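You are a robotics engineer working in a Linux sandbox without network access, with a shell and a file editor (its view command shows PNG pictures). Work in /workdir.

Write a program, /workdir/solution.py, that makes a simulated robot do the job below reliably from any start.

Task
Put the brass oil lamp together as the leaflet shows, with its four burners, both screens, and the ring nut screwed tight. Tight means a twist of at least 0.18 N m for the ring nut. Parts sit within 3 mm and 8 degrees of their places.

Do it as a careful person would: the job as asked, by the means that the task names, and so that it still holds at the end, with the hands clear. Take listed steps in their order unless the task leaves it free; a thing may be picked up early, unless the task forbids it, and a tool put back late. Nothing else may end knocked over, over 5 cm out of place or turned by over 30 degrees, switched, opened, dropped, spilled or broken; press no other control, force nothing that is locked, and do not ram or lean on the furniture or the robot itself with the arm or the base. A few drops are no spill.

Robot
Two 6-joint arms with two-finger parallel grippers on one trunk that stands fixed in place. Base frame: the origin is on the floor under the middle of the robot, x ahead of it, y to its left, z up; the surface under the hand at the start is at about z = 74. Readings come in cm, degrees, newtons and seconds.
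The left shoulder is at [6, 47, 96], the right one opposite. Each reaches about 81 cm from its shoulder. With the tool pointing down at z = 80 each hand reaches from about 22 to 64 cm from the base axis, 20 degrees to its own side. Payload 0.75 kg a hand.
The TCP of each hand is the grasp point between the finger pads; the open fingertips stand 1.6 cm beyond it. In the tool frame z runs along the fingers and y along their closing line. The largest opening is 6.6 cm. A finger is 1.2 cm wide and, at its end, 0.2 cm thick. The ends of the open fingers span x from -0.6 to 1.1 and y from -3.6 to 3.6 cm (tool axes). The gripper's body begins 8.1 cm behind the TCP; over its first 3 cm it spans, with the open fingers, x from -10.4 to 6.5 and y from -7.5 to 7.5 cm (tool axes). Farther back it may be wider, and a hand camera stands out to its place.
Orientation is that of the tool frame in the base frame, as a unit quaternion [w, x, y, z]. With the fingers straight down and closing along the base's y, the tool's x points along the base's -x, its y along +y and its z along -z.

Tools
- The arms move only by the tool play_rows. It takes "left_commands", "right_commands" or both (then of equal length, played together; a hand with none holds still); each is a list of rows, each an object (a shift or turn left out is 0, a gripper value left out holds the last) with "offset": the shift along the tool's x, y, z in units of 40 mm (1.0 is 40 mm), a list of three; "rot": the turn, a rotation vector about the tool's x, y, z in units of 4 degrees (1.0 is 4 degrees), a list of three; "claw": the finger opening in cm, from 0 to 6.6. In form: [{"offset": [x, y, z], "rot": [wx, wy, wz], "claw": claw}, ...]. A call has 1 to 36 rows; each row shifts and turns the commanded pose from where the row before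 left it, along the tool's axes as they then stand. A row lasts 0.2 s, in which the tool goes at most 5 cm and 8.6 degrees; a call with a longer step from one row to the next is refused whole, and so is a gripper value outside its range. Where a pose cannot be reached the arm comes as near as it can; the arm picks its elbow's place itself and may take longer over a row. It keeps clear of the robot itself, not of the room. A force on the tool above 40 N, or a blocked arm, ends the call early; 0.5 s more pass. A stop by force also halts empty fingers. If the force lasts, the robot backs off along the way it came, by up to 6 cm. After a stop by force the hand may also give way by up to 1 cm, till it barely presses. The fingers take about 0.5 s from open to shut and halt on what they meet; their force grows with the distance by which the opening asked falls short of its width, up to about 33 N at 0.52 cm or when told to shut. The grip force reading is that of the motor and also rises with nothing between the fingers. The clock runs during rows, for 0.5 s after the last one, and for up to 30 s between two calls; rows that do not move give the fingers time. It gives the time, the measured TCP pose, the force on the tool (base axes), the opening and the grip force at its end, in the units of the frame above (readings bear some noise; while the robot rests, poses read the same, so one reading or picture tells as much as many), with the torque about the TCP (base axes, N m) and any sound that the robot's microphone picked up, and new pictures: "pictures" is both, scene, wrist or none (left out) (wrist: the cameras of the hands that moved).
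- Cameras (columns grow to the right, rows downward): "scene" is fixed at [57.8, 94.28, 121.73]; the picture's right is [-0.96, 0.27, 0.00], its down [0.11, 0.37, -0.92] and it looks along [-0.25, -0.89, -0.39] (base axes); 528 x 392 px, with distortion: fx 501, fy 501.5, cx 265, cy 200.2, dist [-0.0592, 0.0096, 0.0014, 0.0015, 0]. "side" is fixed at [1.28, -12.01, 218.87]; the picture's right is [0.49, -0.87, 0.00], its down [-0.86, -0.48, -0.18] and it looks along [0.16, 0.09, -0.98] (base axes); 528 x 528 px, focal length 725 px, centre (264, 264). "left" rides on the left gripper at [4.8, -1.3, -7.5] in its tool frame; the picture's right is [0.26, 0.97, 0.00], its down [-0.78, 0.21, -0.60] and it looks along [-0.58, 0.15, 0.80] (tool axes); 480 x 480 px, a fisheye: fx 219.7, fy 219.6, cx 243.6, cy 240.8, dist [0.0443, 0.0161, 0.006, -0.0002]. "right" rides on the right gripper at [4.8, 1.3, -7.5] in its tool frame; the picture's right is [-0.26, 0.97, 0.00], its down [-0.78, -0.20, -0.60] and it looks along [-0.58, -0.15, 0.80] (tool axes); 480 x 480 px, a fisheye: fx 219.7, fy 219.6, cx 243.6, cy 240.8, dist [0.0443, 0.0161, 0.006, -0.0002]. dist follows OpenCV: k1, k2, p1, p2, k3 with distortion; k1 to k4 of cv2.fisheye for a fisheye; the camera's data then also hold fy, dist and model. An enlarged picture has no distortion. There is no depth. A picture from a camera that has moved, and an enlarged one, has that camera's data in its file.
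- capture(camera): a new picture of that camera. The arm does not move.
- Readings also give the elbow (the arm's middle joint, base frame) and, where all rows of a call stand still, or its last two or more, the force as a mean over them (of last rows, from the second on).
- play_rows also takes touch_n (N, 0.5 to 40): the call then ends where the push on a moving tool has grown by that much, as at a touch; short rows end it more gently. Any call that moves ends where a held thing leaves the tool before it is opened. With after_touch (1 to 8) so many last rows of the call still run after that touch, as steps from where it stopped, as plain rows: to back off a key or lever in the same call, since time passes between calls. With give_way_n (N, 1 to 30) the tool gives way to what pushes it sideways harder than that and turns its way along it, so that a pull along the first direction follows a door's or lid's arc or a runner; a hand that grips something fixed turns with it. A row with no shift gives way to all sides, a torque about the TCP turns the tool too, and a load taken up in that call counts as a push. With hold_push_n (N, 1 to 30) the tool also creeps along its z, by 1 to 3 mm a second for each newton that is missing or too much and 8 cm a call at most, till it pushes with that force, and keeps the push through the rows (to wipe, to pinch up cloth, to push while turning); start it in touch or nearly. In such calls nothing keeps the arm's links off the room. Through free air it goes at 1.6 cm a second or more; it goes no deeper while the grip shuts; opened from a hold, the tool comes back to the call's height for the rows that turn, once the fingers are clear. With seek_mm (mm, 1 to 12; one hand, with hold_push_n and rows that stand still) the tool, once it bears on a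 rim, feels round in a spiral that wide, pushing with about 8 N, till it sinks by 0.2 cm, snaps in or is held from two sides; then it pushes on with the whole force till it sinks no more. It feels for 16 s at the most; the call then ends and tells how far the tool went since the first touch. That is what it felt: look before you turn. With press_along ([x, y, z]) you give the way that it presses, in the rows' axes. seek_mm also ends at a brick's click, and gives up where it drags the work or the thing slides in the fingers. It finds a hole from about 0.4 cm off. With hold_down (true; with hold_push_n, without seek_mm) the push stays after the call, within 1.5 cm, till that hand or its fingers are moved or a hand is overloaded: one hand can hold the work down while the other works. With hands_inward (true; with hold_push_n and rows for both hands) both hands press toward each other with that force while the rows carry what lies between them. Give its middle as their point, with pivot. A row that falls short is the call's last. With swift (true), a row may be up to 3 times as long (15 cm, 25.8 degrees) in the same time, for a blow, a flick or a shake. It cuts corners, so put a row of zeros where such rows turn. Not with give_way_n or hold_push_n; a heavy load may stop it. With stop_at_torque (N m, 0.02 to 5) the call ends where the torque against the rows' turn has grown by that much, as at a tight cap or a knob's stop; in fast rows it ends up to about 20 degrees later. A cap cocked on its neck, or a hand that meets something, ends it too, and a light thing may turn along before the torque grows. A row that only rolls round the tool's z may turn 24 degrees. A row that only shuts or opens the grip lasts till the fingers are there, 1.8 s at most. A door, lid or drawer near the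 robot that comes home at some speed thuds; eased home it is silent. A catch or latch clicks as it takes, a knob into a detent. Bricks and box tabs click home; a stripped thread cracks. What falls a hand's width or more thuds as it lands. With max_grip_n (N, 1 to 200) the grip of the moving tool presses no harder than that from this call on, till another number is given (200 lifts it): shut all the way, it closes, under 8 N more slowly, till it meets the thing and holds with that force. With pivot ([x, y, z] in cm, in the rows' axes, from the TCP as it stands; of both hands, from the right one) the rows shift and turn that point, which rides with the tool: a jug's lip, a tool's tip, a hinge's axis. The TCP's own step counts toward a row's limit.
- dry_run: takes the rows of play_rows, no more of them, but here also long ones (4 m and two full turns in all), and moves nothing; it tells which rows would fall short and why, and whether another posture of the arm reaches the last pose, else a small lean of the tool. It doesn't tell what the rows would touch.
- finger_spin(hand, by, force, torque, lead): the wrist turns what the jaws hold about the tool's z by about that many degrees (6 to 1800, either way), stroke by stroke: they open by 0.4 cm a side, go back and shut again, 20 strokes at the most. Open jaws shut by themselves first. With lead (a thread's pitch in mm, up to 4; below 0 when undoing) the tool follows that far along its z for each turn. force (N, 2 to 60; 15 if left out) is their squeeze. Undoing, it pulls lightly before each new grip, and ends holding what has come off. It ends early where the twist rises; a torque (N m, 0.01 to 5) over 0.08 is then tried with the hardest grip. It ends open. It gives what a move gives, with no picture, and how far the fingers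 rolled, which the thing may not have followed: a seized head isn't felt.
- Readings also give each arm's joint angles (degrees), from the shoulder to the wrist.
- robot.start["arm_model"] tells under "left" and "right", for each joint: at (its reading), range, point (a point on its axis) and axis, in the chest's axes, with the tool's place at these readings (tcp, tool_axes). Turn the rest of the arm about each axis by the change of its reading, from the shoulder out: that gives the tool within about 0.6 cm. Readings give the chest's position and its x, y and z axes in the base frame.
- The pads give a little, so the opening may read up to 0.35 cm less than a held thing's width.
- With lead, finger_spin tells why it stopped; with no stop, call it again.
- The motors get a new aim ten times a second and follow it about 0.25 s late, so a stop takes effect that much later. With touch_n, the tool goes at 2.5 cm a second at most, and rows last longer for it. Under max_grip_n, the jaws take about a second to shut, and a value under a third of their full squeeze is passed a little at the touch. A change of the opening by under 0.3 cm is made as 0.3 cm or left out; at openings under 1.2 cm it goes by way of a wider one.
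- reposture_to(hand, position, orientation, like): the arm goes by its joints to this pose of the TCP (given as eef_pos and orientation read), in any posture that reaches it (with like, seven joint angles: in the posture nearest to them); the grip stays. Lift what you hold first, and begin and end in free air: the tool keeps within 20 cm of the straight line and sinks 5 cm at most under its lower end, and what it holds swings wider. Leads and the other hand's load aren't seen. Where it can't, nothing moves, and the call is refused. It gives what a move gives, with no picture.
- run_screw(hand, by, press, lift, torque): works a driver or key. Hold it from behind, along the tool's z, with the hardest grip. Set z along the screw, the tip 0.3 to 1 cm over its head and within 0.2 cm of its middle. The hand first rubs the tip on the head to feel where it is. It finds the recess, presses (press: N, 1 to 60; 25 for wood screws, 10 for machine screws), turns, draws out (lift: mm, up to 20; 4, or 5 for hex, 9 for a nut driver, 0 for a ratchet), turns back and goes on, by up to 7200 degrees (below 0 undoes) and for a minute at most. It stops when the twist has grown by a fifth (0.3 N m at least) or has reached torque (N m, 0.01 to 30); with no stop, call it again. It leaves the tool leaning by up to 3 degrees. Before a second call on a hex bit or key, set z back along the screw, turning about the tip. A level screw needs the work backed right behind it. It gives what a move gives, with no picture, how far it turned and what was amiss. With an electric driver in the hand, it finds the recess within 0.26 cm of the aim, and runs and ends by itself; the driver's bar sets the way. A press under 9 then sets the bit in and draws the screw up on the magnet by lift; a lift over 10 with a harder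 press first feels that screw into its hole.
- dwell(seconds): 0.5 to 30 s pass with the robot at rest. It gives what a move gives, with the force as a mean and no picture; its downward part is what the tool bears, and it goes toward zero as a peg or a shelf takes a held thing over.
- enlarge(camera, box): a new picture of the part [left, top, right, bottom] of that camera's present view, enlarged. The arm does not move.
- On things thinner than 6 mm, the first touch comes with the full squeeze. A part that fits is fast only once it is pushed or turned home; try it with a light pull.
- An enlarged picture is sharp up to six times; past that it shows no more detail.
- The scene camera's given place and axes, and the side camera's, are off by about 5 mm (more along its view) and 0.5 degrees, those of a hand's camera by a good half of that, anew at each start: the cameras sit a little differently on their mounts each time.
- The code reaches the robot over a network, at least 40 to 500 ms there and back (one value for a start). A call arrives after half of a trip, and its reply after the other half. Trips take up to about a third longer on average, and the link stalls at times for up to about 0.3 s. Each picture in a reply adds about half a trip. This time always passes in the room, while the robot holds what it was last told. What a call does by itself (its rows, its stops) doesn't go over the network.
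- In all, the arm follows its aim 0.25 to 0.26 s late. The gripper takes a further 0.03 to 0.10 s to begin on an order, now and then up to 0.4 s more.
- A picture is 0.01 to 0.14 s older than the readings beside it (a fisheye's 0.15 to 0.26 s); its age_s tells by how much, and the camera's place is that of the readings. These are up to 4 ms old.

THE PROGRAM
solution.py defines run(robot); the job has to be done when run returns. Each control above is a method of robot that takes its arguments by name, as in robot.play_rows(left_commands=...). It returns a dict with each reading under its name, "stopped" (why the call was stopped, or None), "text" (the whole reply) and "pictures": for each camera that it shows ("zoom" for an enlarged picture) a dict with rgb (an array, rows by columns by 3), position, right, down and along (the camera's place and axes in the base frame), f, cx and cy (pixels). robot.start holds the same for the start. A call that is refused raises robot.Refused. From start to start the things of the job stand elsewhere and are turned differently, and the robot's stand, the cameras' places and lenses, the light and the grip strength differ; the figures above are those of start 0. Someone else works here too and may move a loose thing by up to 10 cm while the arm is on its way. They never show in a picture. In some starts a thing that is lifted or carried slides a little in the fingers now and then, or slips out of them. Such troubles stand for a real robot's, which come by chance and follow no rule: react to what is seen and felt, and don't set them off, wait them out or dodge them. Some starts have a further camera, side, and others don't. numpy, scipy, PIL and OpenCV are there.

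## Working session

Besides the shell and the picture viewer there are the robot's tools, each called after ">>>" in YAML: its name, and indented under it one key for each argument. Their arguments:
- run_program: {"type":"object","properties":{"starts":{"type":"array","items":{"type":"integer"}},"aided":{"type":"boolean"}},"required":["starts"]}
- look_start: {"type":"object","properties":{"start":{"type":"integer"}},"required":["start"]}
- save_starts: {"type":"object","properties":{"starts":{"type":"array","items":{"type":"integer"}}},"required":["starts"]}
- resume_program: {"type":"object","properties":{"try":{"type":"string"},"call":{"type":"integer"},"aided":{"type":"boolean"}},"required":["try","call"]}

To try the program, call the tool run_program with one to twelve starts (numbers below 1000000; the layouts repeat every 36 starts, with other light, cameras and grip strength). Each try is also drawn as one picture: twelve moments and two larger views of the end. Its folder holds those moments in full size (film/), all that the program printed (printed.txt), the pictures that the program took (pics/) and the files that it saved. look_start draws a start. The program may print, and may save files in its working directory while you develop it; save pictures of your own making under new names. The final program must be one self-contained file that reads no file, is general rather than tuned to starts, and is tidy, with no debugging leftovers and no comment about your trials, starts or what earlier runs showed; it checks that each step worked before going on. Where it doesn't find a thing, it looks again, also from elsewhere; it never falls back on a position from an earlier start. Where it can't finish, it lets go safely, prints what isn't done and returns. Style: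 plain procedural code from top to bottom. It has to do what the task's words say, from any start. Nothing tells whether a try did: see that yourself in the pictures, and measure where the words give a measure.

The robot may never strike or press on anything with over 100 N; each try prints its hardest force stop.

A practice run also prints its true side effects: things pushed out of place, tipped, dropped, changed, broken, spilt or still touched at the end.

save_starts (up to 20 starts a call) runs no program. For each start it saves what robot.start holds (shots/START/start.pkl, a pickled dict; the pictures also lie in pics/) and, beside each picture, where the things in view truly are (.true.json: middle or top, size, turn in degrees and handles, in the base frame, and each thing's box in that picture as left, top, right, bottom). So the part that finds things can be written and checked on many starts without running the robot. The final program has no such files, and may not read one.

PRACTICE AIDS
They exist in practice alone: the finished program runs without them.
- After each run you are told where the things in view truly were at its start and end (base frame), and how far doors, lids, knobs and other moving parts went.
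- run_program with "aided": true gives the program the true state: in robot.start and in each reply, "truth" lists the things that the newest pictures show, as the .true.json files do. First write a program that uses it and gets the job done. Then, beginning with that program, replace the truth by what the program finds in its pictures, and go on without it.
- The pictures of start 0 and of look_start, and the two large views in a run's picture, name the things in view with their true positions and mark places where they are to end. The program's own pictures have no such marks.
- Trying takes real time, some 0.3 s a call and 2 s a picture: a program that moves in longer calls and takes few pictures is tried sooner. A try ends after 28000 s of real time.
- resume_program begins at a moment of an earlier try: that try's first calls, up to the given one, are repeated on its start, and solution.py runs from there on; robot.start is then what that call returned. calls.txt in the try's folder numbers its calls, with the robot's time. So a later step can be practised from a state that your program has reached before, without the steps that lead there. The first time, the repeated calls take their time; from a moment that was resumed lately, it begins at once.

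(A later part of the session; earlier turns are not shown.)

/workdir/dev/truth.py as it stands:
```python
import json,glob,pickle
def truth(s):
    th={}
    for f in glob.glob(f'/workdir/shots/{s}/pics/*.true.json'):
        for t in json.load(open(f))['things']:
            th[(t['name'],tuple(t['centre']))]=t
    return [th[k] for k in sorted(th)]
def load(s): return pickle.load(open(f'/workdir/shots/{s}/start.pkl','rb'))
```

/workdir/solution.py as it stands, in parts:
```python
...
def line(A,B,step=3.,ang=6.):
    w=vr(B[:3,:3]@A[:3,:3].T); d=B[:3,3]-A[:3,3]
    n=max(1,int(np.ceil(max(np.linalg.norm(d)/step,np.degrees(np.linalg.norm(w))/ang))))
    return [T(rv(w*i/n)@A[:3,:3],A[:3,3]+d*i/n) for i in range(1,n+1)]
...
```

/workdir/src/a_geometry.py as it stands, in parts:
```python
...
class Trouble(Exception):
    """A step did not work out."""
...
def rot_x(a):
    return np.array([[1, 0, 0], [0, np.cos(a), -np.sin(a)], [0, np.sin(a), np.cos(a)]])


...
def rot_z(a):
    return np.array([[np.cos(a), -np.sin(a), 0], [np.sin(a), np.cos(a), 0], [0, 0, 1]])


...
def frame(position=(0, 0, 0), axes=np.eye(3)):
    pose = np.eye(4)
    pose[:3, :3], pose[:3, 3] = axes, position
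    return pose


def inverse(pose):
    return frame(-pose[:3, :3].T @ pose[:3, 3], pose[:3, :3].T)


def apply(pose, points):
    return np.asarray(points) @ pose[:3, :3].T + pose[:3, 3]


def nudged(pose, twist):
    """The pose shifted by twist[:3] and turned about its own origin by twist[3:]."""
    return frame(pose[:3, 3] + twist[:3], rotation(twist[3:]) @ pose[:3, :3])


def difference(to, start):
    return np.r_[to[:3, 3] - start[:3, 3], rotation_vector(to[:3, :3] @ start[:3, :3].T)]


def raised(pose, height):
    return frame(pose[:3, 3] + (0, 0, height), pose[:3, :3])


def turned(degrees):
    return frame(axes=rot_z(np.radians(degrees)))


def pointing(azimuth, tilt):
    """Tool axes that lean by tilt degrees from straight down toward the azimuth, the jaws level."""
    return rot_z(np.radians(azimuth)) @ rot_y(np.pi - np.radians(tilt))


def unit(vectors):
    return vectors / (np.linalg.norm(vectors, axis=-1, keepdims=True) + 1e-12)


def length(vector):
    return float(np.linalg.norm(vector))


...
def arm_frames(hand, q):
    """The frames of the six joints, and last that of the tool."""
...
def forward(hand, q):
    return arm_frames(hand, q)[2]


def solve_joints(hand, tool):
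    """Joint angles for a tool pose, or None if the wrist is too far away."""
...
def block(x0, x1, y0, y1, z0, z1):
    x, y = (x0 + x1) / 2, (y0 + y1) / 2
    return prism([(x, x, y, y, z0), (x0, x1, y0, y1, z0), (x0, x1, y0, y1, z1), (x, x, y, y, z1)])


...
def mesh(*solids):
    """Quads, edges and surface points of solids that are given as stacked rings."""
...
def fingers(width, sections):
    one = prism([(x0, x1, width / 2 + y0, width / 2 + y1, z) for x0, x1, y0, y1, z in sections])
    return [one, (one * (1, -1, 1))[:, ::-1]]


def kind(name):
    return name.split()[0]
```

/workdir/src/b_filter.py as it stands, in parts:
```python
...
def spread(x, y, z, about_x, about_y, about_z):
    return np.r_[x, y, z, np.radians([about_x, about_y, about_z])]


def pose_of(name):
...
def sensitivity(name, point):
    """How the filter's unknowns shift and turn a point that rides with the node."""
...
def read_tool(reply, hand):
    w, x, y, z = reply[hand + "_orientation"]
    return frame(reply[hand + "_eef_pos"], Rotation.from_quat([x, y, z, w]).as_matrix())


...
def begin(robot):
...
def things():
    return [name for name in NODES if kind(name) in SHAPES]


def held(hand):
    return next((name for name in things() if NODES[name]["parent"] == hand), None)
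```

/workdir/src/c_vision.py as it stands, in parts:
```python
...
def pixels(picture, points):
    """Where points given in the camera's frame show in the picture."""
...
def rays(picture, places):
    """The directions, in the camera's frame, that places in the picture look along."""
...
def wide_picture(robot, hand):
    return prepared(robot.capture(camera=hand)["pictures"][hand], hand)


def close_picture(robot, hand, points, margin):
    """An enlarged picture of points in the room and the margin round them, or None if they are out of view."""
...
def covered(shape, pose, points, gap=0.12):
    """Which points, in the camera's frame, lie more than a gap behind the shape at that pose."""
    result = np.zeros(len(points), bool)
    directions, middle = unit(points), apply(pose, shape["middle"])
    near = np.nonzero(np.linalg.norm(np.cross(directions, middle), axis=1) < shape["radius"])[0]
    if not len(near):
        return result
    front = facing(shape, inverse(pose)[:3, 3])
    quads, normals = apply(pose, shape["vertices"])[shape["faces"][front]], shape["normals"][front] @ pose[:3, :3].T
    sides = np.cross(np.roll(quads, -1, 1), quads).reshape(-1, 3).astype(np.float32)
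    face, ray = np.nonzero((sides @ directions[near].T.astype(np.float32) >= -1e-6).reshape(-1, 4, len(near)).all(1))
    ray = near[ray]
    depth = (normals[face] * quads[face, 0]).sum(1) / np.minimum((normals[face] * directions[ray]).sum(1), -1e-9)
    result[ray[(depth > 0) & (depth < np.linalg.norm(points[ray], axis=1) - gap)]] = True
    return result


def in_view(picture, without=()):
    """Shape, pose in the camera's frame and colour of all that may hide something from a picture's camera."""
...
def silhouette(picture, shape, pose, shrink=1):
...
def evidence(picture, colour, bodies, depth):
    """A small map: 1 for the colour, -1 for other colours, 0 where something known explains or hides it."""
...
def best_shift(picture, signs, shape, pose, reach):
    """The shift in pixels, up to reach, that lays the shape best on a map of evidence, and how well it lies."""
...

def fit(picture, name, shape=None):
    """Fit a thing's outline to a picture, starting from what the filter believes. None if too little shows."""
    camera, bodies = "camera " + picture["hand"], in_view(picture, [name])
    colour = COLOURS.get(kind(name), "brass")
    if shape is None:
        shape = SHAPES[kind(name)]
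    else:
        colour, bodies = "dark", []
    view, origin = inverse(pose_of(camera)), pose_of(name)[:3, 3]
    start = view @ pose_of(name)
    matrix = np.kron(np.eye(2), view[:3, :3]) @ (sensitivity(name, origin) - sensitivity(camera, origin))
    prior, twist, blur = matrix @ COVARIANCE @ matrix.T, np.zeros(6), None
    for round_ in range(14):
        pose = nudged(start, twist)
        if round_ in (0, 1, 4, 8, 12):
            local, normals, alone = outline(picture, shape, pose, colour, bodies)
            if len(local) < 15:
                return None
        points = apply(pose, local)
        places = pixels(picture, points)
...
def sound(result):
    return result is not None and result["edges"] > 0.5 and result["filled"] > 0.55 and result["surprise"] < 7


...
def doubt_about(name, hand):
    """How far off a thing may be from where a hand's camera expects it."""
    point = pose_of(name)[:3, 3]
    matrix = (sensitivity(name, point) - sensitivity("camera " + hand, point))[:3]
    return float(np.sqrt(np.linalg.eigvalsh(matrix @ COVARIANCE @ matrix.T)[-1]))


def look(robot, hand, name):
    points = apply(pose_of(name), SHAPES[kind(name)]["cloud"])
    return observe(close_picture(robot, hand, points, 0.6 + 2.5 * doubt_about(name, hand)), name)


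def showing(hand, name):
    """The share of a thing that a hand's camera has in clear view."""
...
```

```bash
cd /workdir/src; cat > d_motion.py <<'E'


# ---------------------------------------------------------------- room to move in

STAND_FRONT, STAND_TOP = 16.0, 84.0   # the slab that carries the arms


def joints_for(hand, tool):
    """The readings at which the tool truly has this pose, or None if the arm can't take it."""
    q = solve_joints(hand, tool @ inverse(NODES[hand]["pose"]))
    if q is None:
        return None
    q = q - ARMS[hand]["offsets"]
    return q if (q > LOWEST).all() and (q < HIGHEST).all() else None


def tool_at(hand, q):
    return forward(hand, q + ARMS[hand]["offsets"]) @ NODES[hand]["pose"]


def strain(q):
    """How near a posture is to the ends of the joints' ranges."""
    margins = np.degrees(np.minimum(q - LOWEST, HIGHEST - q))
    return float((np.maximum(0, 1 - margins / (20, 8, 25, 70, 20, 25)) ** 2).sum())


def hand_corners(width):
    return np.concatenate([s.reshape(-1, 3) for s in fingers(width, FINGER) + [block(*b) for b in HAND_BOXES]])


def arm_points(hand):
    arm = ARMS[hand]
    joints, _, tool = arm_frames(hand, arm["joints"] + arm["offsets"])
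    bones = np.linspace(joints[2], joints[4], 10)
    around = np.concatenate([bones + 3.5 * sign * axis for axis in np.eye(3) for sign in (-1, 1)])
    body = mesh(*fingers(arm["width"], FINGER), *[block(*box) for box in HAND_BOXES])["cloud"]
    return np.r_[around, apply(tool, body), apply(tool, hand_corners(arm["width"]))]


def cloud_of(name, pose=None):
    return apply(pose_of(name) if pose is None else pose, SHAPES[kind(name)]["cloud"])


def obstacles(hand=None, without=()):
    """Points on all that stands on the table and, for a hand that is named, on the other arm."""
    clouds = [cloud_of(name)[::1 if SHAPES[kind(name)]["radius"] > 5 else 4] for name in things()
              if name not in without and (hand is None or NODES[name]["parent"] != hand)]
    return np.concatenate(clouds + [arm_points(OTHER[hand]) if hand else np.zeros((0, 3))])


def box_distance(points, low, high):
    return np.linalg.norm(np.maximum(np.maximum(low - points, points - high), 0), axis=-1)


def hand_distance(tool, width, points):
    """The least distance from points to a hand."""
    local = apply(inverse(tool), points)
    local = local[(np.abs(local - (-2, 0, -11)) < (13, 12, 17)).all(1)]
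    if not len(local):
        return 4.0
    local[:, 1] = np.abs(local[:, 1])
    sections = np.array(FINGER[:-1])
    x0, x1, y0, y1 = (np.interp(local[:, 2], sections[:, 4], sections[:, k]) for k in range(4))
    to_finger = box_distance(local, np.c_[x0, y0 + width / 2, 0 * x0 - 8.1], np.c_[x1, y1 + width / 2, 0 * x0 + 1.6])
    boxes = np.array(HAND_BOXES)[:, None]
    return float(min(4, to_finger.min(), box_distance(local, boxes[..., ::2], boxes[..., 1::2]).min()))


def clearance(hand, q, width, points, load=None):
    """The least distance of an arm, and of a load (shape, pose in the tool), from points, table and stand."""
    joints, _, tool = arm_frames(hand, q + ARMS[hand]["offsets"])
    corners = apply(tool, hand_corners(width))
    share = np.clip((points - joints[2]) @ (joints[4] - joints[2]) / FOREARM ** 2, 0, 1)[:, None]
    gaps = [hand_distance(tool, width, points), corners[:, 2].min() - TABLE + 0.8,
            np.linalg.norm(points - joints[2] - share * (joints[4] - joints[2]), axis=1).min() - 4]
    if load is not None:
        vertices = load[0]["vertices"]
        gaps.append(box_distance(apply(inverse(tool @ load[1]), points), vertices.min(0), vertices.max(0)).min())
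        corners = np.r_[corners, apply(tool @ load[1], vertices)]
        gaps.append(corners[:, 2].min() - TABLE + 0.8)
    return float(min(*gaps, np.maximum(corners[:, 0] - STAND_FRONT, corners[:, 2] - STAND_TOP).min() - 1))


def load_of(hand):
    name = held(hand)
    return None if name is None else (SHAPES[kind(name)], NODES[name]["pose"])


def lifted(hand, q, height):
    """The posture with the wrist higher, and drawn in toward the shoulder where it must be."""
    tool = raised(forward(hand, q), height)
    wrist = tool[:3, 3] - tool[:3, 2] * WRIST_TO_TCP - SHOULDER[hand]
    limit = max(56.0, length(wrist - (0, 0, height)))
    tool[:2, 3] -= unit(wrist[:2]) * max(0, length(wrist[:2]) - np.sqrt(max(limit ** 2 - wrist[2] ** 2, 1)))
    result = solve_joints(hand, tool)
    if result[4] < LOWEST[4] or np.abs(result - q)[3:].max() > 1.0:
        result[3:] = q[3:]
    return np.clip(result, np.minimum(LOWEST, q), np.maximum(HIGHEST, q))


def route(hand, goal):
    """Postures that lead to the goal over all that is in the way, as low as will do."""
    start, width, load, points = ARMS[hand]["joints"], ARMS[hand]["width"], load_of(hand), obstacles(hand)
    ends = [min(2.5, clearance(hand, q, width, points, load)) for q in (start, goal)]
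    best, best_gap = None, -np.inf
    for level in (0, 84, 88, 92, 97, 102, 107, 112, 118):
        up, down = ([lifted(hand, q, h) for h in np.linspace(0, max(0, level - forward(hand, q)[2, 3]), 6)]
                    for q in (start, goal))
        across = list(np.linspace(up[-1], down[-1], 3 + int(np.abs(up[-1] - down[-1]).max() / 0.06)))
        path = up + across[1:-1] + down[::-1]
        spots = np.array([forward(hand, q)[:3, 3] for q in path])
        gap = min(clearance(hand, q, width, points, load)
                  - min(2.5, *(0.8 * end - 0.1 + 0.2 * length(spot - at) for end, at in zip(ends, spots[[0, -1]])))
                  for q, spot in zip(path, spots))
        if gap > best_gap:
            best, best_gap = path, gap
        if gap >= 0:
            break
    if best_gap < -1.5:
        raise Trouble("there is no free way for the %s arm" % hand)
    return best


# ---------------------------------------------------------------- moving

FRICTION = np.radians([0.05, 0.7, 0.35, 0.05, 0.05, 0.05])   # how far each joint trails its command, at a guess


def send(robot, hand, aims, claw=None, **options):
    """Command a list of tool poses, one a row."""
    arm, rows, reply = ARMS[hand], [], None
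    for aim in aims:
        start, way = arm["command"], difference(aim, arm["command"])
        parts = int(max(length(way[:3]) / 4.8, np.degrees(length(way[3:])) / 8.2)) + 1
        for part in range(1, parts + 1):
            target = nudged(start, way * part / parts)
            change = difference(inverse(arm["command"]) @ target, np.eye(4))
            rows.append({"offset": (change[:3] / 4).tolist(), "rot": (np.degrees(change[3:]) / 4).tolist(),
                         **({} if claw is None else {"claw": float(claw)})})
            arm["command"] = target
    for first in range(0, len(rows), 36):
        reply = note(robot.play_rows(**{hand + "_commands": rows[first:first + 36]}, **options))
        if reply["stopped"]:
            arm.update(command=read_tool(reply, hand), sense=np.zeros(6))
            break
    return reply


def follow(robot, hand, path, speed, claw=None, free=True, **options):
    """Go through postures at a speed in cm a second, leading each joint by what its friction holds back."""
    arm = ARMS[hand]
    path = np.array([arm["joints"], *path])
    ways = np.array([difference(forward(hand, b), forward(hand, a)) for a, b in zip(path, path[1:])])
    turns = np.maximum(np.linalg.norm(ways[:, 3:], axis=1), np.abs(np.diff(path, axis=0)).max(1) * 0.7)
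    marks = np.r_[0, np.cumsum(np.maximum(np.linalg.norm(ways[:, :3], axis=1) * 5 / speed, turns / 0.11) + 1e-9)]
    count = int(marks[-1] + min(2, marks[-1]) + 1)
    pace = np.cumsum(np.minimum(3, np.minimum(np.arange(1, count + 1), np.arange(count, 0, -1))))
    aims, before = [], path[0]
    for q in np.array([np.interp(pace / pace[-1] * marks[-1], marks, column) for column in path.T]).T:
        arm["sense"] = np.clip(arm["sense"] + (q - before) / 0.0008, -1, 1)
        aims.append(forward(hand, q + arm["lag"].mean(0) + arm["sense"] * (arm["lag"][1] - arm["lag"][0]) / 2))
        before = q
    reply = send(robot, hand, aims + aims[-1:], claw, **options)
    if free and not reply["stopped"]:
        missed = np.clip(path[-1] - arm["joints"], -0.015, 0.015) * (0.7, 0.9, 0.8, 0.5, 0.5, 0.5)
        arm["lag"] += missed * np.array([(3 - 2 * arm["sense"]) / 5, (3 + 2 * arm["sense"]) / 5])
    return reply


def must(reply):
    if reply["stopped"]:
        raise Trouble("the arm was stopped: %s" % reply["stopped"])
    return reply


def reach(hand, tool):
    q = joints_for(hand, tool)
    if q is None:
        raise Trouble("a pose is beyond the %s arm" % hand)
    return q


def travel(robot, hand, q, claw=None):
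    must(follow(robot, hand, route(hand, q), 11 if held(hand) else 16, claw))


def slide(robot, hand, tool, speed=5, claw=None, **options):
    """Move the tool along a straight line."""
    start = pose_of(hand)
    way = difference(tool, start)
    count = int(length(way[:3]) + length(way[3:]) * 10) + 1
    path = [joints_for(hand, nudged(start, way * k / count)) for k in range(1, count)]
    return follow(robot, hand, [q for q in path if q is not None] + [reach(hand, tool)], speed, claw, **options)


def settle(robot, hand, tool, within=0.08, point=(0, 0, 1)):
    """Correct the tool's pose till a point of it is within a distance of where it should be."""
    for _ in range(5):
        now = pose_of(hand)
        if length(apply(tool, point) - apply(now, point)) < within and length(difference(tool, now)[3:]) < 0.016:
            break
        must(slide(robot, hand, tool))


def jaws(robot, hand, width, **options):
    return send(robot, hand, [ARMS[hand]["command"]], width, **options)


def station(hand, x, y, z, azimuth, tilt):
    """The posture for a pose given as for the left hand, mirrored for the right."""
    side = 1 if hand == "left" else -1
    return reach(hand, frame((x, side * y, z), pointing(side * azimuth, tilt)))


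def park(robot, hand):
    home = station(hand, 30, 42, 106, 0, 10)
    if np.abs(home - ARMS[hand]["joints"]).max() > 0.1:
        travel(robot, hand, home, None if held(hand) else OPEN)
E
cat > e_survey.py <<'E'


# ---------------------------------------------------------------- finding the parts

COUNTS = {"foot": 1, "dish": 1, "font": 1, "bracket": 1, "stem": 1, "nut": 1, "spacer": 1, "lid": 1,
          "burner": 4, "screen": 2}
LEANS = {"stem": (0, 82), "spacer": (0, 90), "nut": (0, 101), "burner": (0, 90)}   # degrees, as a part can rest
SYMMETRY = {"font": 90, "bracket": 180, "nut": 180, "screen": 180}                 # all others are round
STATIONS = [(30, 42, 106, 0, 10), (36, 13, 106, -10, 15), (50, 33, 107, -105, 25), (44, 26, 108, 35, 10),
            (31, 22, 105, -60, 0), (52, 45, 105, -40, 15)]
LOST = set()   # things that are not where they were last seen
VIEWS = []     # wide pictures, each with the readings it was taken at


def missing(kinds=COUNTS):
    return [k for k in kinds if sum(kind(name) == k and name not in LOST for name in things()) < COUNTS[k]]


def resting(part, lean, yaw, place):
    """The pose of a part that rests on the table, or a screen in its holder, with its bulk over a place."""
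    axes = rot_z(np.radians(yaw)) @ rot_x(np.radians(lean))
    height = TABLE + 0.6 * (part == "screen" and lean == 0) - (SHAPES[part]["vertices"] @ axes[2]).min()
    return frame((*(place[:2] - (axes @ SHAPES[part]["cloud"].mean(0))[:2]), height), axes)


def on_table(name, pose, shift):
    """Believe a thing to rest at a pose, give or take a shift."""
    upright = pose[2, 2] > 0.9
    lean = 2 if kind(name) == "screen" else 0.1 if upright else 4
    spin = 0.1 if upright and kind(name) not in SYMMETRY else min(10, 15 * shift)
    put(name, None, pose, spread(shift, shift, 0.02 if upright else 0.08, lean, lean, spin))


def ground_point(picture, place, height):
    camera = pose_of("camera " + picture["hand"])
    ray = camera[:3, :3] @ rays(picture, place)[0]
    return camera[:3, 3] + ray * (height - camera[2, 3]) / min(ray[2], -0.05)


def identify(picture, direction, colour, kinds):
    """Try the missing kinds of part on a patch of colour, and take the one that fits."""
    view, centre = inverse(pose_of("camera " + picture["hand"])), pixels(picture, direction)[0]
    depth = length(apply(view, ground_point(picture, centre, TABLE + 2)))
    signs, guesses = evidence(picture, colour, in_view(picture, LOST), depth - 10), []
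    for part in kinds:
        shape = SHAPES[part]
        for lean in LEANS.get(part, (0,)):
            tried = []
            for yaw in range(0, 360 if lean else SYMMETRY.get(part, 1), 20 if lean else 10):
                height, place = apply(resting(part, lean, yaw, np.zeros(2)), shape["cloud"].mean(0))[2], centre
                for limit in (70, 20):
                    pose = resting(part, lean, yaw, ground_point(picture, place, height))
                    shift, score = best_shift(picture, signs, shape, view @ pose, limit)
                    place = place + shift
                    if score < 0.3:
                        break
                tried.append((score, part, resting(part, lean, yaw, ground_point(picture, place, height))))
            guesses.append(max(tried, key=lambda guess: guess[0]))
    best = (0, None, None, None)
    for score, part, pose in sorted(guesses, key=lambda guess: -guess[0])[:3]:
        if score > 0.5:
            on_table(part + " guess", pose, 0.4)
            result = fit(picture, part + " guess")
            del NODES[part + " guess"]
            if sound(result) and result["edges"] + score > max(1.2, best[0]):
                best = (result["edges"] + score, part, pose, result)
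    _, part, pose, result = best
    if part is None:
        return
    names = [part] if COUNTS[part] == 1 else ["%s %d" % (part, i + 1) for i in range(COUNTS[part])]
    name = min((n for n in names if n in LOST or n not in NODES),
               key=lambda n: length(pose_of(n)[:3, 3] - pose[:3, 3]) if n in NODES else 12)
    on_table(name, pose, 6)
    result["sensitivity"] = relation(name, picture["hand"])
    believe(result)
    LOST.discard(name)


def discover(robot, hand, wide):
    """Take a closer look at each patch of a part's colour that no known thing explains."""
    for colour, mask in (("brass", "brass"), ("copper", "copper"), ("screen", "green")):
        kinds = [part for part in COUNTS if COLOURS.get(part, "brass") == colour]
        _, labels, stats, centres = cv2.connectedComponentsWithStats(
            cv2.morphologyEx((wide[mask] > 0.5).astype(np.uint8), cv2.MORPH_CLOSE, np.ones((3, 3), np.uint8)))
        for label in 1 + np.argsort(-stats[1:, 4]):
            patch = (labels == label).astype(np.uint8)
            ring = cv2.dilate(patch, np.ones((9, 9), np.uint8)) > patch
            for _ in range(3):
                free = patch.copy()
                if not missing(kinds) or free.sum() < 15 or (wide["table"] + wide["wood"])[ring].mean() < 0.3:
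                    break
                for shape, pose, material in in_view(wide, LOST):
                    if material != "wood":
                        free[cv2.dilate(silhouette(wide, shape, pose), np.ones((5, 5), np.uint8)) > 0] = 0
                places = np.argwhere(free)[:, ::-1]
                if len(places) < max(15, patch.sum() / 20):
                    break
                centre, known = np.median(places, axis=0), len(things()) - len(LOST)
                point = ground_point(wide, centre, TABLE + 1.5)
                if point[0] < STAND_FRONT or length(point - pose_of("camera " + hand)[:3, 3]) > 62:
                    break
                edge = [ground_point(wide, place, TABLE + 1.5) for place in places[::1 + len(places) // 60]]
                picture = close_picture(robot, hand, edge, 2.0)
                if picture is not None:
                    identify(picture, rays(wide, centre)[0], colour, missing(kinds))
                if len(things()) - len(LOST) == known:
                    break


def loose_things():
    return [name for name in things() if kind(name) in COUNTS and NODES[name]["parent"] is None]


def scan(robot, hand, limit=6):
    """From where the hand is, look at known things, which calibrates the arm, and then for missing ones."""
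    wide, eye = wide_picture(robot, hand), pose_of("camera " + hand)[:3, 3]
    VIEWS.append((wide, ARMS[hand]["joints"]))
    near = [name for name in loose_things() if name not in LOST and length(pose_of(name)[:3, 3] - eye) < 58]
    near = [name for name in near if showing(hand, name) > 0.75]
    for name in sorted(near, key=lambda name: -SHAPES[kind(name)]["radius"])[:limit]:
        if look(robot, hand, name) is False:
            LOST.add(name)
    discover(robot, hand, wide)


def seen_as(points, layer):
    """How much points in the room have a colour in each wide picture; NaN where it doesn't show them."""
    values = []
    for wide, joints in VIEWS:
        hand = wide["hand"]
        seen = apply(inverse(forward(hand, joints + ARMS[hand]["offsets"]) @ NODES["camera " + hand]["pose"]), points)
        u, v = np.clip(pixels(wide, seen), 0, np.array(wide["rgb"].shape[1::-1]) - 1).round().astype(int).T
        values.append(np.where((unit(seen)[:, 2] > 0.5) & (wide["dark"][v, u] < 0.5), wide[layer][v, u], np.nan))
    return np.array(values)


def best_pose(poses, within, around, layer):
    """Of some poses, the one at which points within a thing have its colour and points around it have not."""
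    points = np.r_[within, around]
    signs = np.r_[np.ones(len(within)), -np.ones(len(around))]
    values = seen_as(np.concatenate([apply(pose, points) for pose in poses]), layer) - 0.35
    return poses[(np.nansum(values, 0).reshape(len(poses), -1) @ signs).argmax()]


def find_furniture():
    """The leaflet and the holder are only kept clear of, so the wide pictures place them well enough."""
    board = np.array([(0.68 * z, y, z) for z in (1, 3, 8, 16, 24) for y in np.linspace(-20, 20, 9)])
    beside = np.array([(x, y, 0) for x in (-1, -3) for y in np.linspace(-20, 20, 9)]
                      + [(0.68 * z, y, z) for z in (2, 6, 10, 14, 18) for y in (-23, 23)])
    pose = frame((62, 0, TABLE))
    for size in (3, 0.6):
        steps = np.arange(-6, 7) * size
        pose = best_pose([nudged(pose, spread(x, 2 * y, 0, 0, 0, 2.5 * a)) for x in steps for y in steps for a in steps],
                         board, beside, "paper")
    put("leaflet", None, pose, np.zeros(6))
    top = np.array([(x, y, 1.7) for x in np.linspace(-5, 5, 4) for y in np.linspace(-8.5, 8.5, 6)])
    beside = np.array([(x, y, 0) for x in (-7, 7) for y in np.linspace(-8, 8, 5)]
                      + [(x, y, 0) for x in np.linspace(-5, 5, 4) for y in (-10.5, 10.5)])
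    screens = [pose_of(name) for name in things() if kind(name) == "screen"]
    pose = frame((*np.mean(screens, 0)[:2, 3], TABLE))
    pose = best_pose([pose @ turned(a) @ frame((0, -5.7, 0)) for a in range(0, 360, 2)], top, beside, "wood")
    put("holder", None, pose, np.zeros(6))


def search(robot, kinds=COUNTS, least=0):
    """Look from one station after another till nothing of these kinds is missing."""
    for number, numbers in enumerate(STATIONS):
        for hand in HANDS:
            if number >= least and not missing(kinds):
                return
            if not held(hand):
                park(robot, OTHER[hand])
                travel(robot, hand, station(hand, *numbers), OPEN)
                scan(robot, hand)
    if missing(kinds):
        raise Trouble("not found: " + ", ".join(missing(kinds)))


def survey(robot):
    for hand in HANDS:
        tool = pose_of(hand)
        must(follow(robot, hand, [lifted(hand, ARMS[hand]["joints"], h) for h in
                                  np.linspace(0, max(0, 106 - tool[2, 3]), 6)], 16))
        park(robot, hand)
        for width in (2.0, OPEN):
            jaws(robot, hand, width)
            tips = mesh(*fingers(ARMS[hand]["width"], [(-1.41, 1.6, 0.36, 1.78, -2.0)] + FINGER[-2:]))
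            result = fit(close_picture(robot, hand, pose_of(hand)[:3, 3], 5), hand, tips)
            if sound(result):
                believe(result)
    search(robot, least=3)
    find_furniture()
E
python - <<'E'
import re
s=open('c_vision.py').read()
s=s.replace('''    camera, bodies = "camera " + picture["hand"], in_view(picture, [name])
''','''    bodies = in_view(picture, [name, *LOST])
''').replace('''    view, origin = inverse(pose_of(camera)), pose_of(name)[:3, 3]
    start = view @ pose_of(name)
    matrix = np.kron(np.eye(2), view[:3, :3]) @ (sensitivity(name, origin) - sensitivity(camera, origin))
''','''    start, matrix = inverse(pose_of("camera " + picture["hand"])) @ pose_of(name), relation(name, picture["hand"])
''').replace('''    point = pose_of(name)[:3, 3]
    matrix = (sensitivity(name, point) - sensitivity("camera " + hand, point))[:3]
''','''    matrix = relation(name, hand)[:3]
''').replace('''def fit(picture''','''def relation(name, hand):
    """How the filter's unknowns shift and turn a thing as a hand's camera sees it."""
    origin, axes = pose_of(name)[:3, 3], pose_of("camera " + hand)[:3, :3]
    return np.kron(np.eye(2), axes.T) @ (sensitivity(name, origin) - sensitivity("camera " + hand, origin))


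def fit(picture''')
open('c_vision.py','w').write(s)
E
cat > z_debug.py <<'E'


# ======================================================== development aids (not part of the final program)
import time as _time, pickle as _pickle, traceback as _tb
np.set_printoptions(precision=2, suppress=True, linewidth=200)
_D = {"n": 0, "log": open("log.txt", "w", buffering=1), "t": 0.0, "truth": {}, "pics": 0, "cpu": _time.process_time(), "fits": []}
def log(*a):
    print("%6.1f" % _D["t"], *a, file=_D["log"])
_note = note
def note(reply):
    _D["t"] = reply["t"]; _D["reply"] = reply
    if reply.get("stopped"): log("STOPPED", reply["stopped"], "|", reply["text"][:600])
    for w in ("thud", "click", "crack", "sound", "heard"):
        for l in reply["text"].split("\n"):
            if w in l.lower(): log("SOUND", l[:200])
    return _note(reply)
_KEY = {"lamp foot": "foot", "baluster stem": "stem", "drip dish": "dish", "oil font": "font", "copper lid": "lid", "screen bracket": "bracket",
        "ball spacer": "spacer", "ring nut": "nut", "wick burner": "burner", "green screen": "screen", "burner holder": "holder", "leaflet": "leaflet"}
def _truth(name, truth):
    c = apply(pose_of(name), SHAPES[kind(name)]["middle"])
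    ts = [t for t in truth or [] if _KEY.get(t["name"]) == kind(name)]
    if not ts: return ""
    t = min(ts, key=lambda t: length(np.array(t["centre"]) - c))
    return "true %s yaw %s tilt %s err %s" % (t["centre"], t["yaw"], t["tilt"], c - t["centre"])
class _Spy:
    def __init__(self, robot): self.r = robot; self.start = robot.start; self.Refused = robot.Refused
    def __getattr__(self, k):
        def call(**kw):
            r = getattr(self.r, k)(**kw); _D["calls"] = _D.get("calls", 0) + 1
            if k in ("capture", "enlarge"):
                _D["pics"] += 1; _D["truth"] = r.get("truth")
                for p in r["pictures"].values(): p["id"] = _D["pics"]; p["truth"] = r.get("truth")
            return r
        return call
_fit = fit
def fit(picture, name, shape=None):
    r = _fit(picture, name, shape); _D["n"] += 1
    im = picture["rgb"][..., ::-1].copy()
    if r is not None:
        for u in r["places"]: cv2.circle(im, tuple(np.round(u * 16).astype(int).tolist()), 12, (255, 0, 255) if sound(r) else (255, 255, 0), -1, cv2.LINE_AA, 4)
        r["name"] = name; r["truth"] = picture.get("truth")
    txt = "none" if r is None else "e%.2f f%.2f s%.1f n%d%s" % (r["edges"], r["filled"], r["surprise"], len(r["places"]), "" if sound(r) else " BAD")
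    cv2.putText(im, txt, (4, 470), 0, .55, (0, 255, 255), 1)
    cv2.imwrite("f%03d_%s.jpg" % (_D["n"], name.replace(" ", "")), im, [1, 88])
    log("  fit f%03d pic %d %s %s: %s" % (_D["n"], picture.get("id", 0), picture["hand"], name, txt))
    if _D.get("keep") and r is not None and sound(r) and shape is None:
        _D["fits"].append((name, {k: picture[k] for k in ("id", "f", "cx", "cy", "hand")}, inverse(pose_of("camera " + picture["hand"])) @ pose_of(name), r["information"], r["pull"], ARMS[picture["hand"]]["joints"].copy()))
    return r
_believe = believe
def believe(r):
    n = r.get("name", ""); n = n if n in NODES and kind(n) in SHAPES else None
    a = pose_of(n) if n else None
    _believe(r)
    if n: d = difference(pose_of(n), a); log("     -> %s at %s moved %s %s" % (n, pose_of(n)[:3, 3], d[:3], np.degrees(d[3:])), _truth(n, r["truth"]))
def report(truth=None):
    for h in HANDS:
        sd = np.sqrt(np.diag(COVARIANCE))
        log(h, "offsets", np.degrees(ARMS[h]["offsets"]), "sd", np.degrees(sd[NODES["joints " + h]["index"]]), "mount", NODES["camera " + h]["pose"][:3, 3], sd[NODES["camera " + h]["index"]][:3], "lag", np.degrees(ARMS[h]["lag"]).round(2).tolist())
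    for n in things():
        M = pose_of(n); log(n, M[:3, 3], "yaw %.1f tilt %.1f" % (np.degrees(np.arctan2(M[1, 0], M[0, 0])), np.degrees(np.arccos(min(1, M[2, 2])))), "LOST" * (n in LOST), _truth(n, truth))
def all_truth(robot):
    return [t for c in ("side", "scene") if c in robot.start["pictures"] for t in robot.capture(camera=c).get("truth") or []]
def save_state(tag):
    _pickle.dump((NODES, {h: {k: v for k, v in a.items()} for h, a in ARMS.items()}, COVARIANCE, LOST, _D.get("calls", 0)), open("state_%s.pkl" % tag, "wb"))
    log("STATE", tag, "call", _D.get("calls", 0))
def _traced(fn):
    def wrapped(*a, **k):
        log(">", fn.__name__, *[x for x in a if isinstance(x, (str, int, float))])
        try: return fn(*a, **k)
        except Trouble as e: log("<", fn.__name__, "TROUBLE", e); raise
    return wrapped
for _n in ("scan", "pick", "place", "fetch", "screw", "relocate", "watch", "insert", "let_go", "search", "refind", "stand_up"):
    if _n in globals(): globals()[_n] = _traced(globals()[_n])
E
cat > x_survey.py <<'E'
def run(robot):
    robot = _Spy(robot); _D["keep"] = True
    try:
        begin(robot); survey(robot)
    except Exception: print(_tb.format_exc()[-900:])
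    tr = all_truth(robot); report(tr); _pickle.dump(_D["fits"], open("fits.pkl", "wb")); save_state("end")
    print("t", _D["t"], "pics", _D["pics"], "cpu", _time.process_time() - _D["cpu"], "missing", missing())
E
cat > build.sh <<'E'
#!/bin/bash
cd /workdir/src; cat [a-h]_*.py > /workdir/solution.py
if [ -n "$1" ]; then cat z_debug.py $1 >> /workdir/solution.py; fi
python -c "import ast;ast.parse(open('/workdir/solution.py').read())"; wc -l /workdir/solution.py
E
chmod +x build.sh; ./build.sh x_survey.py; python - <<'E'
import sys; sys.path.insert(0,'/workdir/dev')
from truth import *
import numpy as np
print(np.array([load(s)['left_eef_pos']+load(s)['right_eef_pos'] for s in range(36)]).min(0),np.array([load(s)['left_eef_pos']+load(s)['right_eef_pos'] for s in range(36)]).max(0))
E
```

```text
1104 /workdir/solution.py
[ 27.59   1.39  95.74  26.68 -35.35  98.35] [ 43.94  29.67 108.79  45.77  -8.32 108.98]
```

>>> run_program:
  starts: [0,7]
  aided: true

```text
start 0: the program ran to its end; ended at 73 s after 74 calls; force stops 0; side effects: none; picture: runs/009_start0/film.png
truly, at the start (base frame, cm): lamp foot middle [27.6, -0.4, 84.5], turned -89.0 degrees; baluster stem middle [20.4, 19.4, 76.2], turned -78.0 degrees; drip dish middle [30.9, 36.5, 75.2], turned 148.0 degrees; oil font middle [37.8, 18.6, 76.1], turned -2.0 degrees; wick burner middle [43.1, 4.8, 75.6], turned 166.0 degrees; wick burner middle [34.1, 9.1, 75.6], turned 20.0 degrees; wick burner middle [28.4, 14.6, 75.6], turned 82.0 degrees; wick burner middle [42.6, -31.1, 75.6], turned -30.0 degrees; copper lid middle [49.7, 27.9, 74.9], turned -88.0 degrees; screen bracket middle [26.5, -29.0, 74.7], turned 12.0 degrees; ball spacer middle [52.0, -27.6, 75.4],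 turned 48.0 degrees; green screen middle [37.1, -12.7, 78.2], turned -87.0 degrees; green screen middle [37.4, -18.7, 78.2], turned -87.0 degrees; ring nut middle [39.4, -2.5, 74.9], turned -165.0 degrees; burner holder middle [31.5, -15.7, 74.8], turned -87.0 degrees; leaflet middle [69.3, 0.9, 87.3], turned -76.0 degrees
truly, at the end (base frame, cm): lamp foot middle [27.6, -0.4, 84.5], turned -89.0 degrees; baluster stem middle [20.4, 19.4, 76.2], turned -78.0 degrees; drip dish middle [30.9, 36.5, 75.2], turned 148.0 degrees; oil font middle [37.8, 18.6, 76.1], turned -2.0 degrees; wick burner middle [43.1, 4.8, 75.6], turned 166.0 degrees; wick burner middle [34.1, 9.1, 75.6], turned 20.0 degrees; wick burner middle [28.4, 14.6, 75.6], turned 82.0 degrees; wick burner middle [42.6, -31.1, 75.6], turned -30.0 degrees; copper lid middle [49.7, 27.9, 74.9], turned -88.0 degrees; screen bracket middle [26.5, -29.0, 74.7], turned 12.0 degrees; ball spacer middle [52.0, -27.6, 75.4], turned 48.0 degrees; green screen middle [37.1, -12.7, 78.2], turned -87.0 degrees; green screen middle [37.4, -18.7, 78.2], turned -87.0 degrees; ring nut middle [39.4, -2.5, 74.9], turned -165.0 degrees; burner holder middle [31.5, -15.7, 74.8], turned -87.0 degrees; leaflet middle [69.3, 0.9, 87.3], turned -76.0 degrees
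t 69.0 pics 57 cpu 22.578323716 missing []

start 7: the program ran to its end; ended at 78 s after 84 calls; force stops 0; side effects: none; picture: runs/009_start7/film.png
truly, at the start (base frame, cm): lamp foot middle [36.5, 0.0, 84.5], turned 162.0 degrees; baluster stem middle [53.0, -4.3, 76.2], turned 172.0 degrees; drip dish middle [40.9, 31.0, 75.2], turned 79.0 degrees; oil font middle [56.3, 11.3, 76.1], turned -85.0 degrees; wick burner middle [62.9, -0.1, 75.6], turned -63.0 degrees; wick burner middle [61.4, -13.9, 75.6], turned -161.0 degrees; wick burner middle [46.8, 2.0, 75.6], turned 74.0 degrees; wick burner middle [50.4, -45.6, 75.6], turned -43.0 degrees; copper lid middle [55.2, 22.9, 74.9], turned -103.0 degrees; screen bracket middle [61.8, -32.3, 74.7], turned 133.0 degrees; ball spacer middle [40.7, -43.9, 75.4], turned 6.0 degrees; green screen middle [48.5, -16.5, 78.2], turned -90.0 degrees; green screen middle [48.5, -22.5, 78.2], turned -90.0 degrees; ring nut middle [49.1, -31.0, 74.9], turned -147.0 degrees; burner holder middle [42.8, -19.2, 74.8], turned -90.0 degrees
truly, at the end (base frame, cm): lamp foot middle [36.5, 0.0, 84.5], turned 162.0 degrees; baluster stem middle [53.0, -4.3, 76.2], turned 172.0 degrees; drip dish middle [40.9, 31.0, 75.2], turned 79.0 degrees; oil font middle [56.3, 11.3, 76.1], turned -85.0 degrees; wick burner middle [62.9, -0.1, 75.6], turned -63.0 degrees; wick burner middle [61.4, -13.9, 75.6], turned -161.0 degrees; wick burner middle [46.8, 2.0, 75.6], turned 74.0 degrees; wick burner middle [50.4, -45.6, 75.6], turned -43.0 degrees; copper lid middle [55.2, 22.9, 74.9], turned -103.0 degrees; screen bracket middle [61.8, -32.3, 74.7], turned 133.0 degrees; ball spacer middle [40.7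, -43.9, 75.4], turned 6.0 degrees; green screen middle [48.5, -16.5, 78.2], turned -90.0 degrees; green screen middle [48.5, -22.5, 78.2], turned -90.0 degrees; ring nut middle [49.1, -31.0, 74.9], turned -147.0 degrees; burner holder middle [42.8, -19.2, 74.8], turned -90.0 degrees
t 74.0 pics 67 cpu 30.38748932 missing []
```

```bash
cd /workdir/runs; tail -19 009_start0/log.txt | cut -c1-220; tail -19 009_start7/log.txt | cut -c1-220; grep -c BAD 009_start*/log.txt; grep -B1 -A1 BAD 009_start7/log.txt | grep BAD | head -30; head -12 009_start7/log.txt | cut -c1-200
```

```text
  69.0 left offsets [-0.04  0.11 -0.29  0.19  0.95 -0.21] sd [0.18 0.26 0.34 0.14 0.22 0.26] mount [ 5.19 -0.88 -7.47] [0.02 0.03 0.03] lag [[-0.66, -0.23, -0.29, 0.49, 0.08, -0.51], [-0.47, 0.25, 0.0, 0.74, -0.06, -0.38
  69.0 right offsets [-0.16 -0.6   0.46 -0.49  1.15  2.41] sd [0.19 0.26 0.35 0.14 0.23 0.26] mount [ 4.93  1.19 -7.35] [0.02 0.02 0.03] lag [[0.34, -0.46, -0.35, -0.47, -0.25, 0.39], [0.2, 0.36, 0.33, -0.39, 0.0, 0.23]]
  69.0 dish [31.04 36.61 74.  ] yaw 0.1 tilt 0.1  true [30.9, 36.5, 75.2] yaw 148.0 tilt 0 err [0.13 0.11 0.  ]
  69.0 font [37.65 18.53 74.02] yaw 41.9 tilt 0.1  true [37.8, 18.6, 76.1] yaw -2.0 tilt 0 err [-0.15 -0.07  0.02]
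  69.0 burner 1 [28.23 14.63 73.99] yaw -0.0 tilt 0.0  true [28.4, 14.6, 75.6] yaw 82.0 tilt 0 err [-0.17  0.03 -0.01]
  69.0 burner 2 [33.84  9.09 73.99] yaw 0.0 tilt 0.0  true [34.1, 9.1, 75.6] yaw 20.0 tilt 0 err [-0.26 -0.01 -0.01]
  69.0 burner 3 [42.84  4.71 74.01] yaw 0.0 tilt 0.0  true [43.1, 4.8, 75.6] yaw 166.0 tilt 0 err [-0.26 -0.09  0.01]
  69.0 lid [49.72 27.74 73.98] yaw 0.0 tilt 0.0  true [49.7, 27.9, 74.9] yaw -88.0 tilt 0 err [ 0.02 -0.16 -0.02]
  69.0 bracket [ 25.97 -29.02  74.03] yaw 11.7 tilt 0.1  true [26.5, -29.0, 74.7] yaw 12.0 tilt 0 err [-0.54 -0.02  0.08]
  69.0 nut [39.85 -5.54 75.54] yaw -165.8 tilt 101.4  true [39.4, -2.5, 74.9] yaw -165.0 tilt 101 err [-0.3  -0.18  0.04]
  69.0 burner 4 [ 41.92 -31.33  73.99] yaw -0.0 tilt 0.0  true [42.6, -31.1, 75.6] yaw -30.0 tilt 0 err [-0.68 -0.23 -0.01]
  69.0 screen 1 [ 36.58 -12.77  74.58] yaw 92.4 tilt 0.3  true [37.1, -12.7, 78.2] yaw -87.0 tilt 0 err [-0.49 -0.07  0.03]
  69.0 screen 2 [ 36.84 -18.8   74.59] yaw 92.4 tilt 0.2  true [37.4, -18.7, 78.2] yaw -87.0 tilt 0 err [-0.55 -0.11  0.04]
  69.0 foot [27.26 -0.33 74.01] yaw 0.2 tilt 0.1  true [27.6, -0.4, 84.5] yaw -89.0 tilt 0 err [-0.35  0.06  0.06]
  69.0 spacer [ 51.4  -27.88  74.01] yaw -0.0 tilt 0.0  true [52.0, -27.6, 75.4] yaw 48.0 tilt 0 err [-0.6  -0.28 -0.04]
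  69.0 stem [20.32 19.58 74.  ] yaw 0.0 tilt 0.0  true [20.4, 19.4, 76.2] yaw -78.0 tilt 0 err [-0.08  0.18  0.05]
  69.0 leaflet [59.  -1.2 74. ] yaw 15.0 tilt 0.0  true [69.3, 0.9, 87.3] yaw -76.0 tilt 0 err [-1.46  0.27 -0.05]
  69.0 holder [ 31.04 -16.38  74.  ] yaw -84.0 tilt 0.0  true [31.5, -15.7, 74.8] yaw -87.0 tilt 0 err [-0.46 -0.68  0.05]
  69.0 STATE end call 74
  74.0 left offsets [ 0.78 -0.3   0.27 -0.88  0.46 -1.19] sd [0.19 0.28 0.44 0.14 0.35 0.38] mount [ 4.89 -1.24 -7.42] [0.12 0.1  0.17] lag [[-0.91, -0.46, -0.27, 0.57, -0.14, -0.82], [-0.53, 0.41, 0.23, 1.02, -0.11, -0.
  74.0 right offsets [-0.32  0.41 -0.37 -1.85  2.87 -0.72] sd [0.21 0.29 0.41 0.14 0.25 0.28] mount [ 4.45  1.12 -7.01] [0.02 0.03 0.03] lag [[0.23, -0.8, -0.27, -0.25, -0.38, 0.2], [0.01, 0.33, 0.48, -0.22, -0.01, 0.13]
  74.0 dish [40.62 31.18 74.01] yaw -0.1 tilt 0.1  true [40.9, 31.0, 75.2] yaw 79.0 tilt 0 err [-0.29  0.18  0.01]
  74.0 foot [36.97 -0.1  74.03] yaw 0.0 tilt 0.1  true [36.5, 0.0, 84.5] yaw 162.0 tilt 0 err [ 0.46 -0.11  0.08]
  74.0 burner 1 [63.37 -1.14 73.98] yaw -0.0 tilt 0.0  true [62.9, -0.1, 75.6] yaw -63.0 tilt 0 err [ 0.47 -1.04 -0.02]
  74.0 stem [53.36 -5.04 73.98] yaw 0.0 tilt 0.0  true [53.0, -4.3, 76.2] yaw 172.0 tilt 0 err [ 0.36 -0.74  0.03]
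  74.0 burner 2 [47.17  2.27 73.98] yaw -0.0 tilt 0.0  true [46.8, 2.0, 75.6] yaw 74.0 tilt 0 err [ 0.37  0.27 -0.02]
  74.0 bracket [ 61.48 -33.13  74.  ] yaw 131.6 tilt 0.0  true [61.8, -32.3, 74.7] yaw 133.0 tilt 0 err [-0.32 -0.83  0.05]
  74.0 spacer [ 39.93 -44.17  74.  ] yaw -0.0 tilt 0.0  true [40.7, -43.9, 75.4] yaw 6.0 tilt 0 err [-0.77 -0.27 -0.05]
  74.0 burner 3 [ 49.5  -46.13  74.  ] yaw -0.0 tilt 0.0  true [50.4, -45.6, 75.6] yaw -43.0 tilt 0 err [-0.9  -0.53 -0.  ]
  74.0 font [56.49 11.87 74.  ] yaw 51.5 tilt 0.1  true [56.3, 11.3, 76.1] yaw -85.0 tilt 0 err [ 0.19  0.57 -0.  ]
  74.0 nut [ 50.23 -34.19  75.49] yaw -149.0 tilt 102.2  true [49.1, -31.0, 74.9] yaw -147.0 tilt 101 err [-0.41 -0.69 -0.04]
  74.0 burner 4 [63.31  0.67 74.01] yaw 0.0 tilt 0.0  true [62.9, -0.1, 75.6] yaw -63.0 tilt 0 err [0.41 0.77 0.01]
  74.0 lid [55.07 23.46 74.  ] yaw 0.0 tilt 0.0  true [55.2, 22.9, 74.9] yaw -103.0 tilt 0 err [-0.13  0.56 -0.  ]
  74.0 screen 1 [ 48.24 -23.11  74.6 ] yaw 88.1 tilt 0.7  true [48.5, -22.5, 78.2] yaw -90.0 tilt 0 err [-0.26 -0.66  0.05]
  74.0 screen 2 [ 48.44 -17.17  74.62] yaw 88.4 tilt 0.1  true [48.5, -16.5, 78.2] yaw -90.0 tilt 0 err [-0.06 -0.68  0.07]
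  74.0 leaflet [70.4  3.6 74. ] yaw 10.5 tilt 0.0  
  74.0 holder [ 42.67 -19.55  74.  ] yaw -96.0 tilt 0.0  true [42.8, -19.2, 74.8] yaw -90.0 tilt 0 err [-0.13 -0.35  0.05]
  74.0 STATE end call 84
009_start0/log.txt:5
009_start7/log.txt:23
   6.3   fit f001 pic 1 left left: e0.30 f0.46 s5.7 n283 BAD
   7.9   fit f002 pic 2 left left: e0.71 f0.55 s1.1 n222 BAD
  15.9   fit f008 pic 8 left spacer guess: e0.38 f0.82 s1.0 n99 BAD
  15.9   fit f009 pic 8 left burner guess: e0.40 f0.82 s0.4 n48 BAD
  15.9   fit f011 pic 9 left burner guess: e0.44 f0.74 s0.2 n58 BAD
  24.4   fit f018 pic 13 right spacer guess: e0.44 f0.90 s0.8 n174 BAD
  24.4   fit f019 pic 13 right burner guess: e0.40 f0.85 s1.2 n94 BAD
  24.4   fit f021 pic 14 right spacer guess: e0.40 f0.79 s2.1 n237 BAD
  24.4   fit f022 pic 14 right nut guess: e0.37 f0.67 s0.6 n227 BAD
  24.4   fit f023 pic 15 right burner guess: e0.47 f0.96 s1.6 n82 BAD
  24.4   fit f024 pic 15 right burner guess: e0.38 f1.00 s0.5 n83 BAD
  32.6   fit f030 pic 22 left burner 1: e0.17 f0.66 s0.9 n107 BAD
  32.6   fit f036 pic 26 left burner guess: e0.41 f0.87 s0.3 n46 BAD
  46.3   fit f044 pic 36 right screen 1: e0.12 f0.38 s6.8 n269 BAD
  46.3   fit f045 pic 37 right screen 2: e0.07 f0.00 s1.2 n255 BAD
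  46.3   fit f046 pic 38 right nut: e0.13 f0.12 s1.5 n215 BAD
  46.3   fit f047 pic 39 right stem: e0.12 f0.42 s0.6 n264 BAD
  46.3   fit f049 pic 41 right nut guess: e0.49 f0.92 s0.5 n42 BAD
  46.3   fit f050 pic 42 right burner guess: e0.40 f0.81 s0.9 n73 BAD
  46.3   fit f052 pic 43 right stem guess: e0.43 f0.82 s1.9 n262 BAD
  46.3   fit f054 pic 44 right nut guess: e0.32 f0.60 s0.4 n162 BAD
  62.3   fit f062 pic 54 left lid: e0.79 f0.92 s8.4 n114 BAD
  74.0   fit f067 pic 60 right screen 1: e0.37 f0.71 s2.2 n254 BAD
   6.3   fit f001 pic 1 left left: e0.30 f0.46 s5.7 n283 BAD
   7.9   fit f002 pic 2 left left: e0.71 f0.55 s1.1 n222 BAD
  13.3   fit f003 pic 3 right right: e0.79 f0.78 s2.2 n230
  14.7   fit f004 pic 4 right right: e0.78 f0.89 s0.2 n215
  14.7 > search
  15.9 > scan left
  15.9   fit f005 pic 6 left dish guess: e0.81 f0.98 s1.1 n244
  15.9   fit f006 pic 7 left foot guess: e0.73 f0.99 s1.0 n138
  15.9   fit f007 pic 8 left burner guess: e0.55 f1.00 s1.0 n50
  15.9   fit f008 pic 8 left spacer guess: e0.38 f0.82 s1.0 n99 BAD
  15.9   fit f009 pic 8 left burner guess: e0.40 f0.82 s0.4 n48 BAD
  15.9   fit f010 pic 9 left burner guess: e0.55 f0.93 s1.8 n60
```

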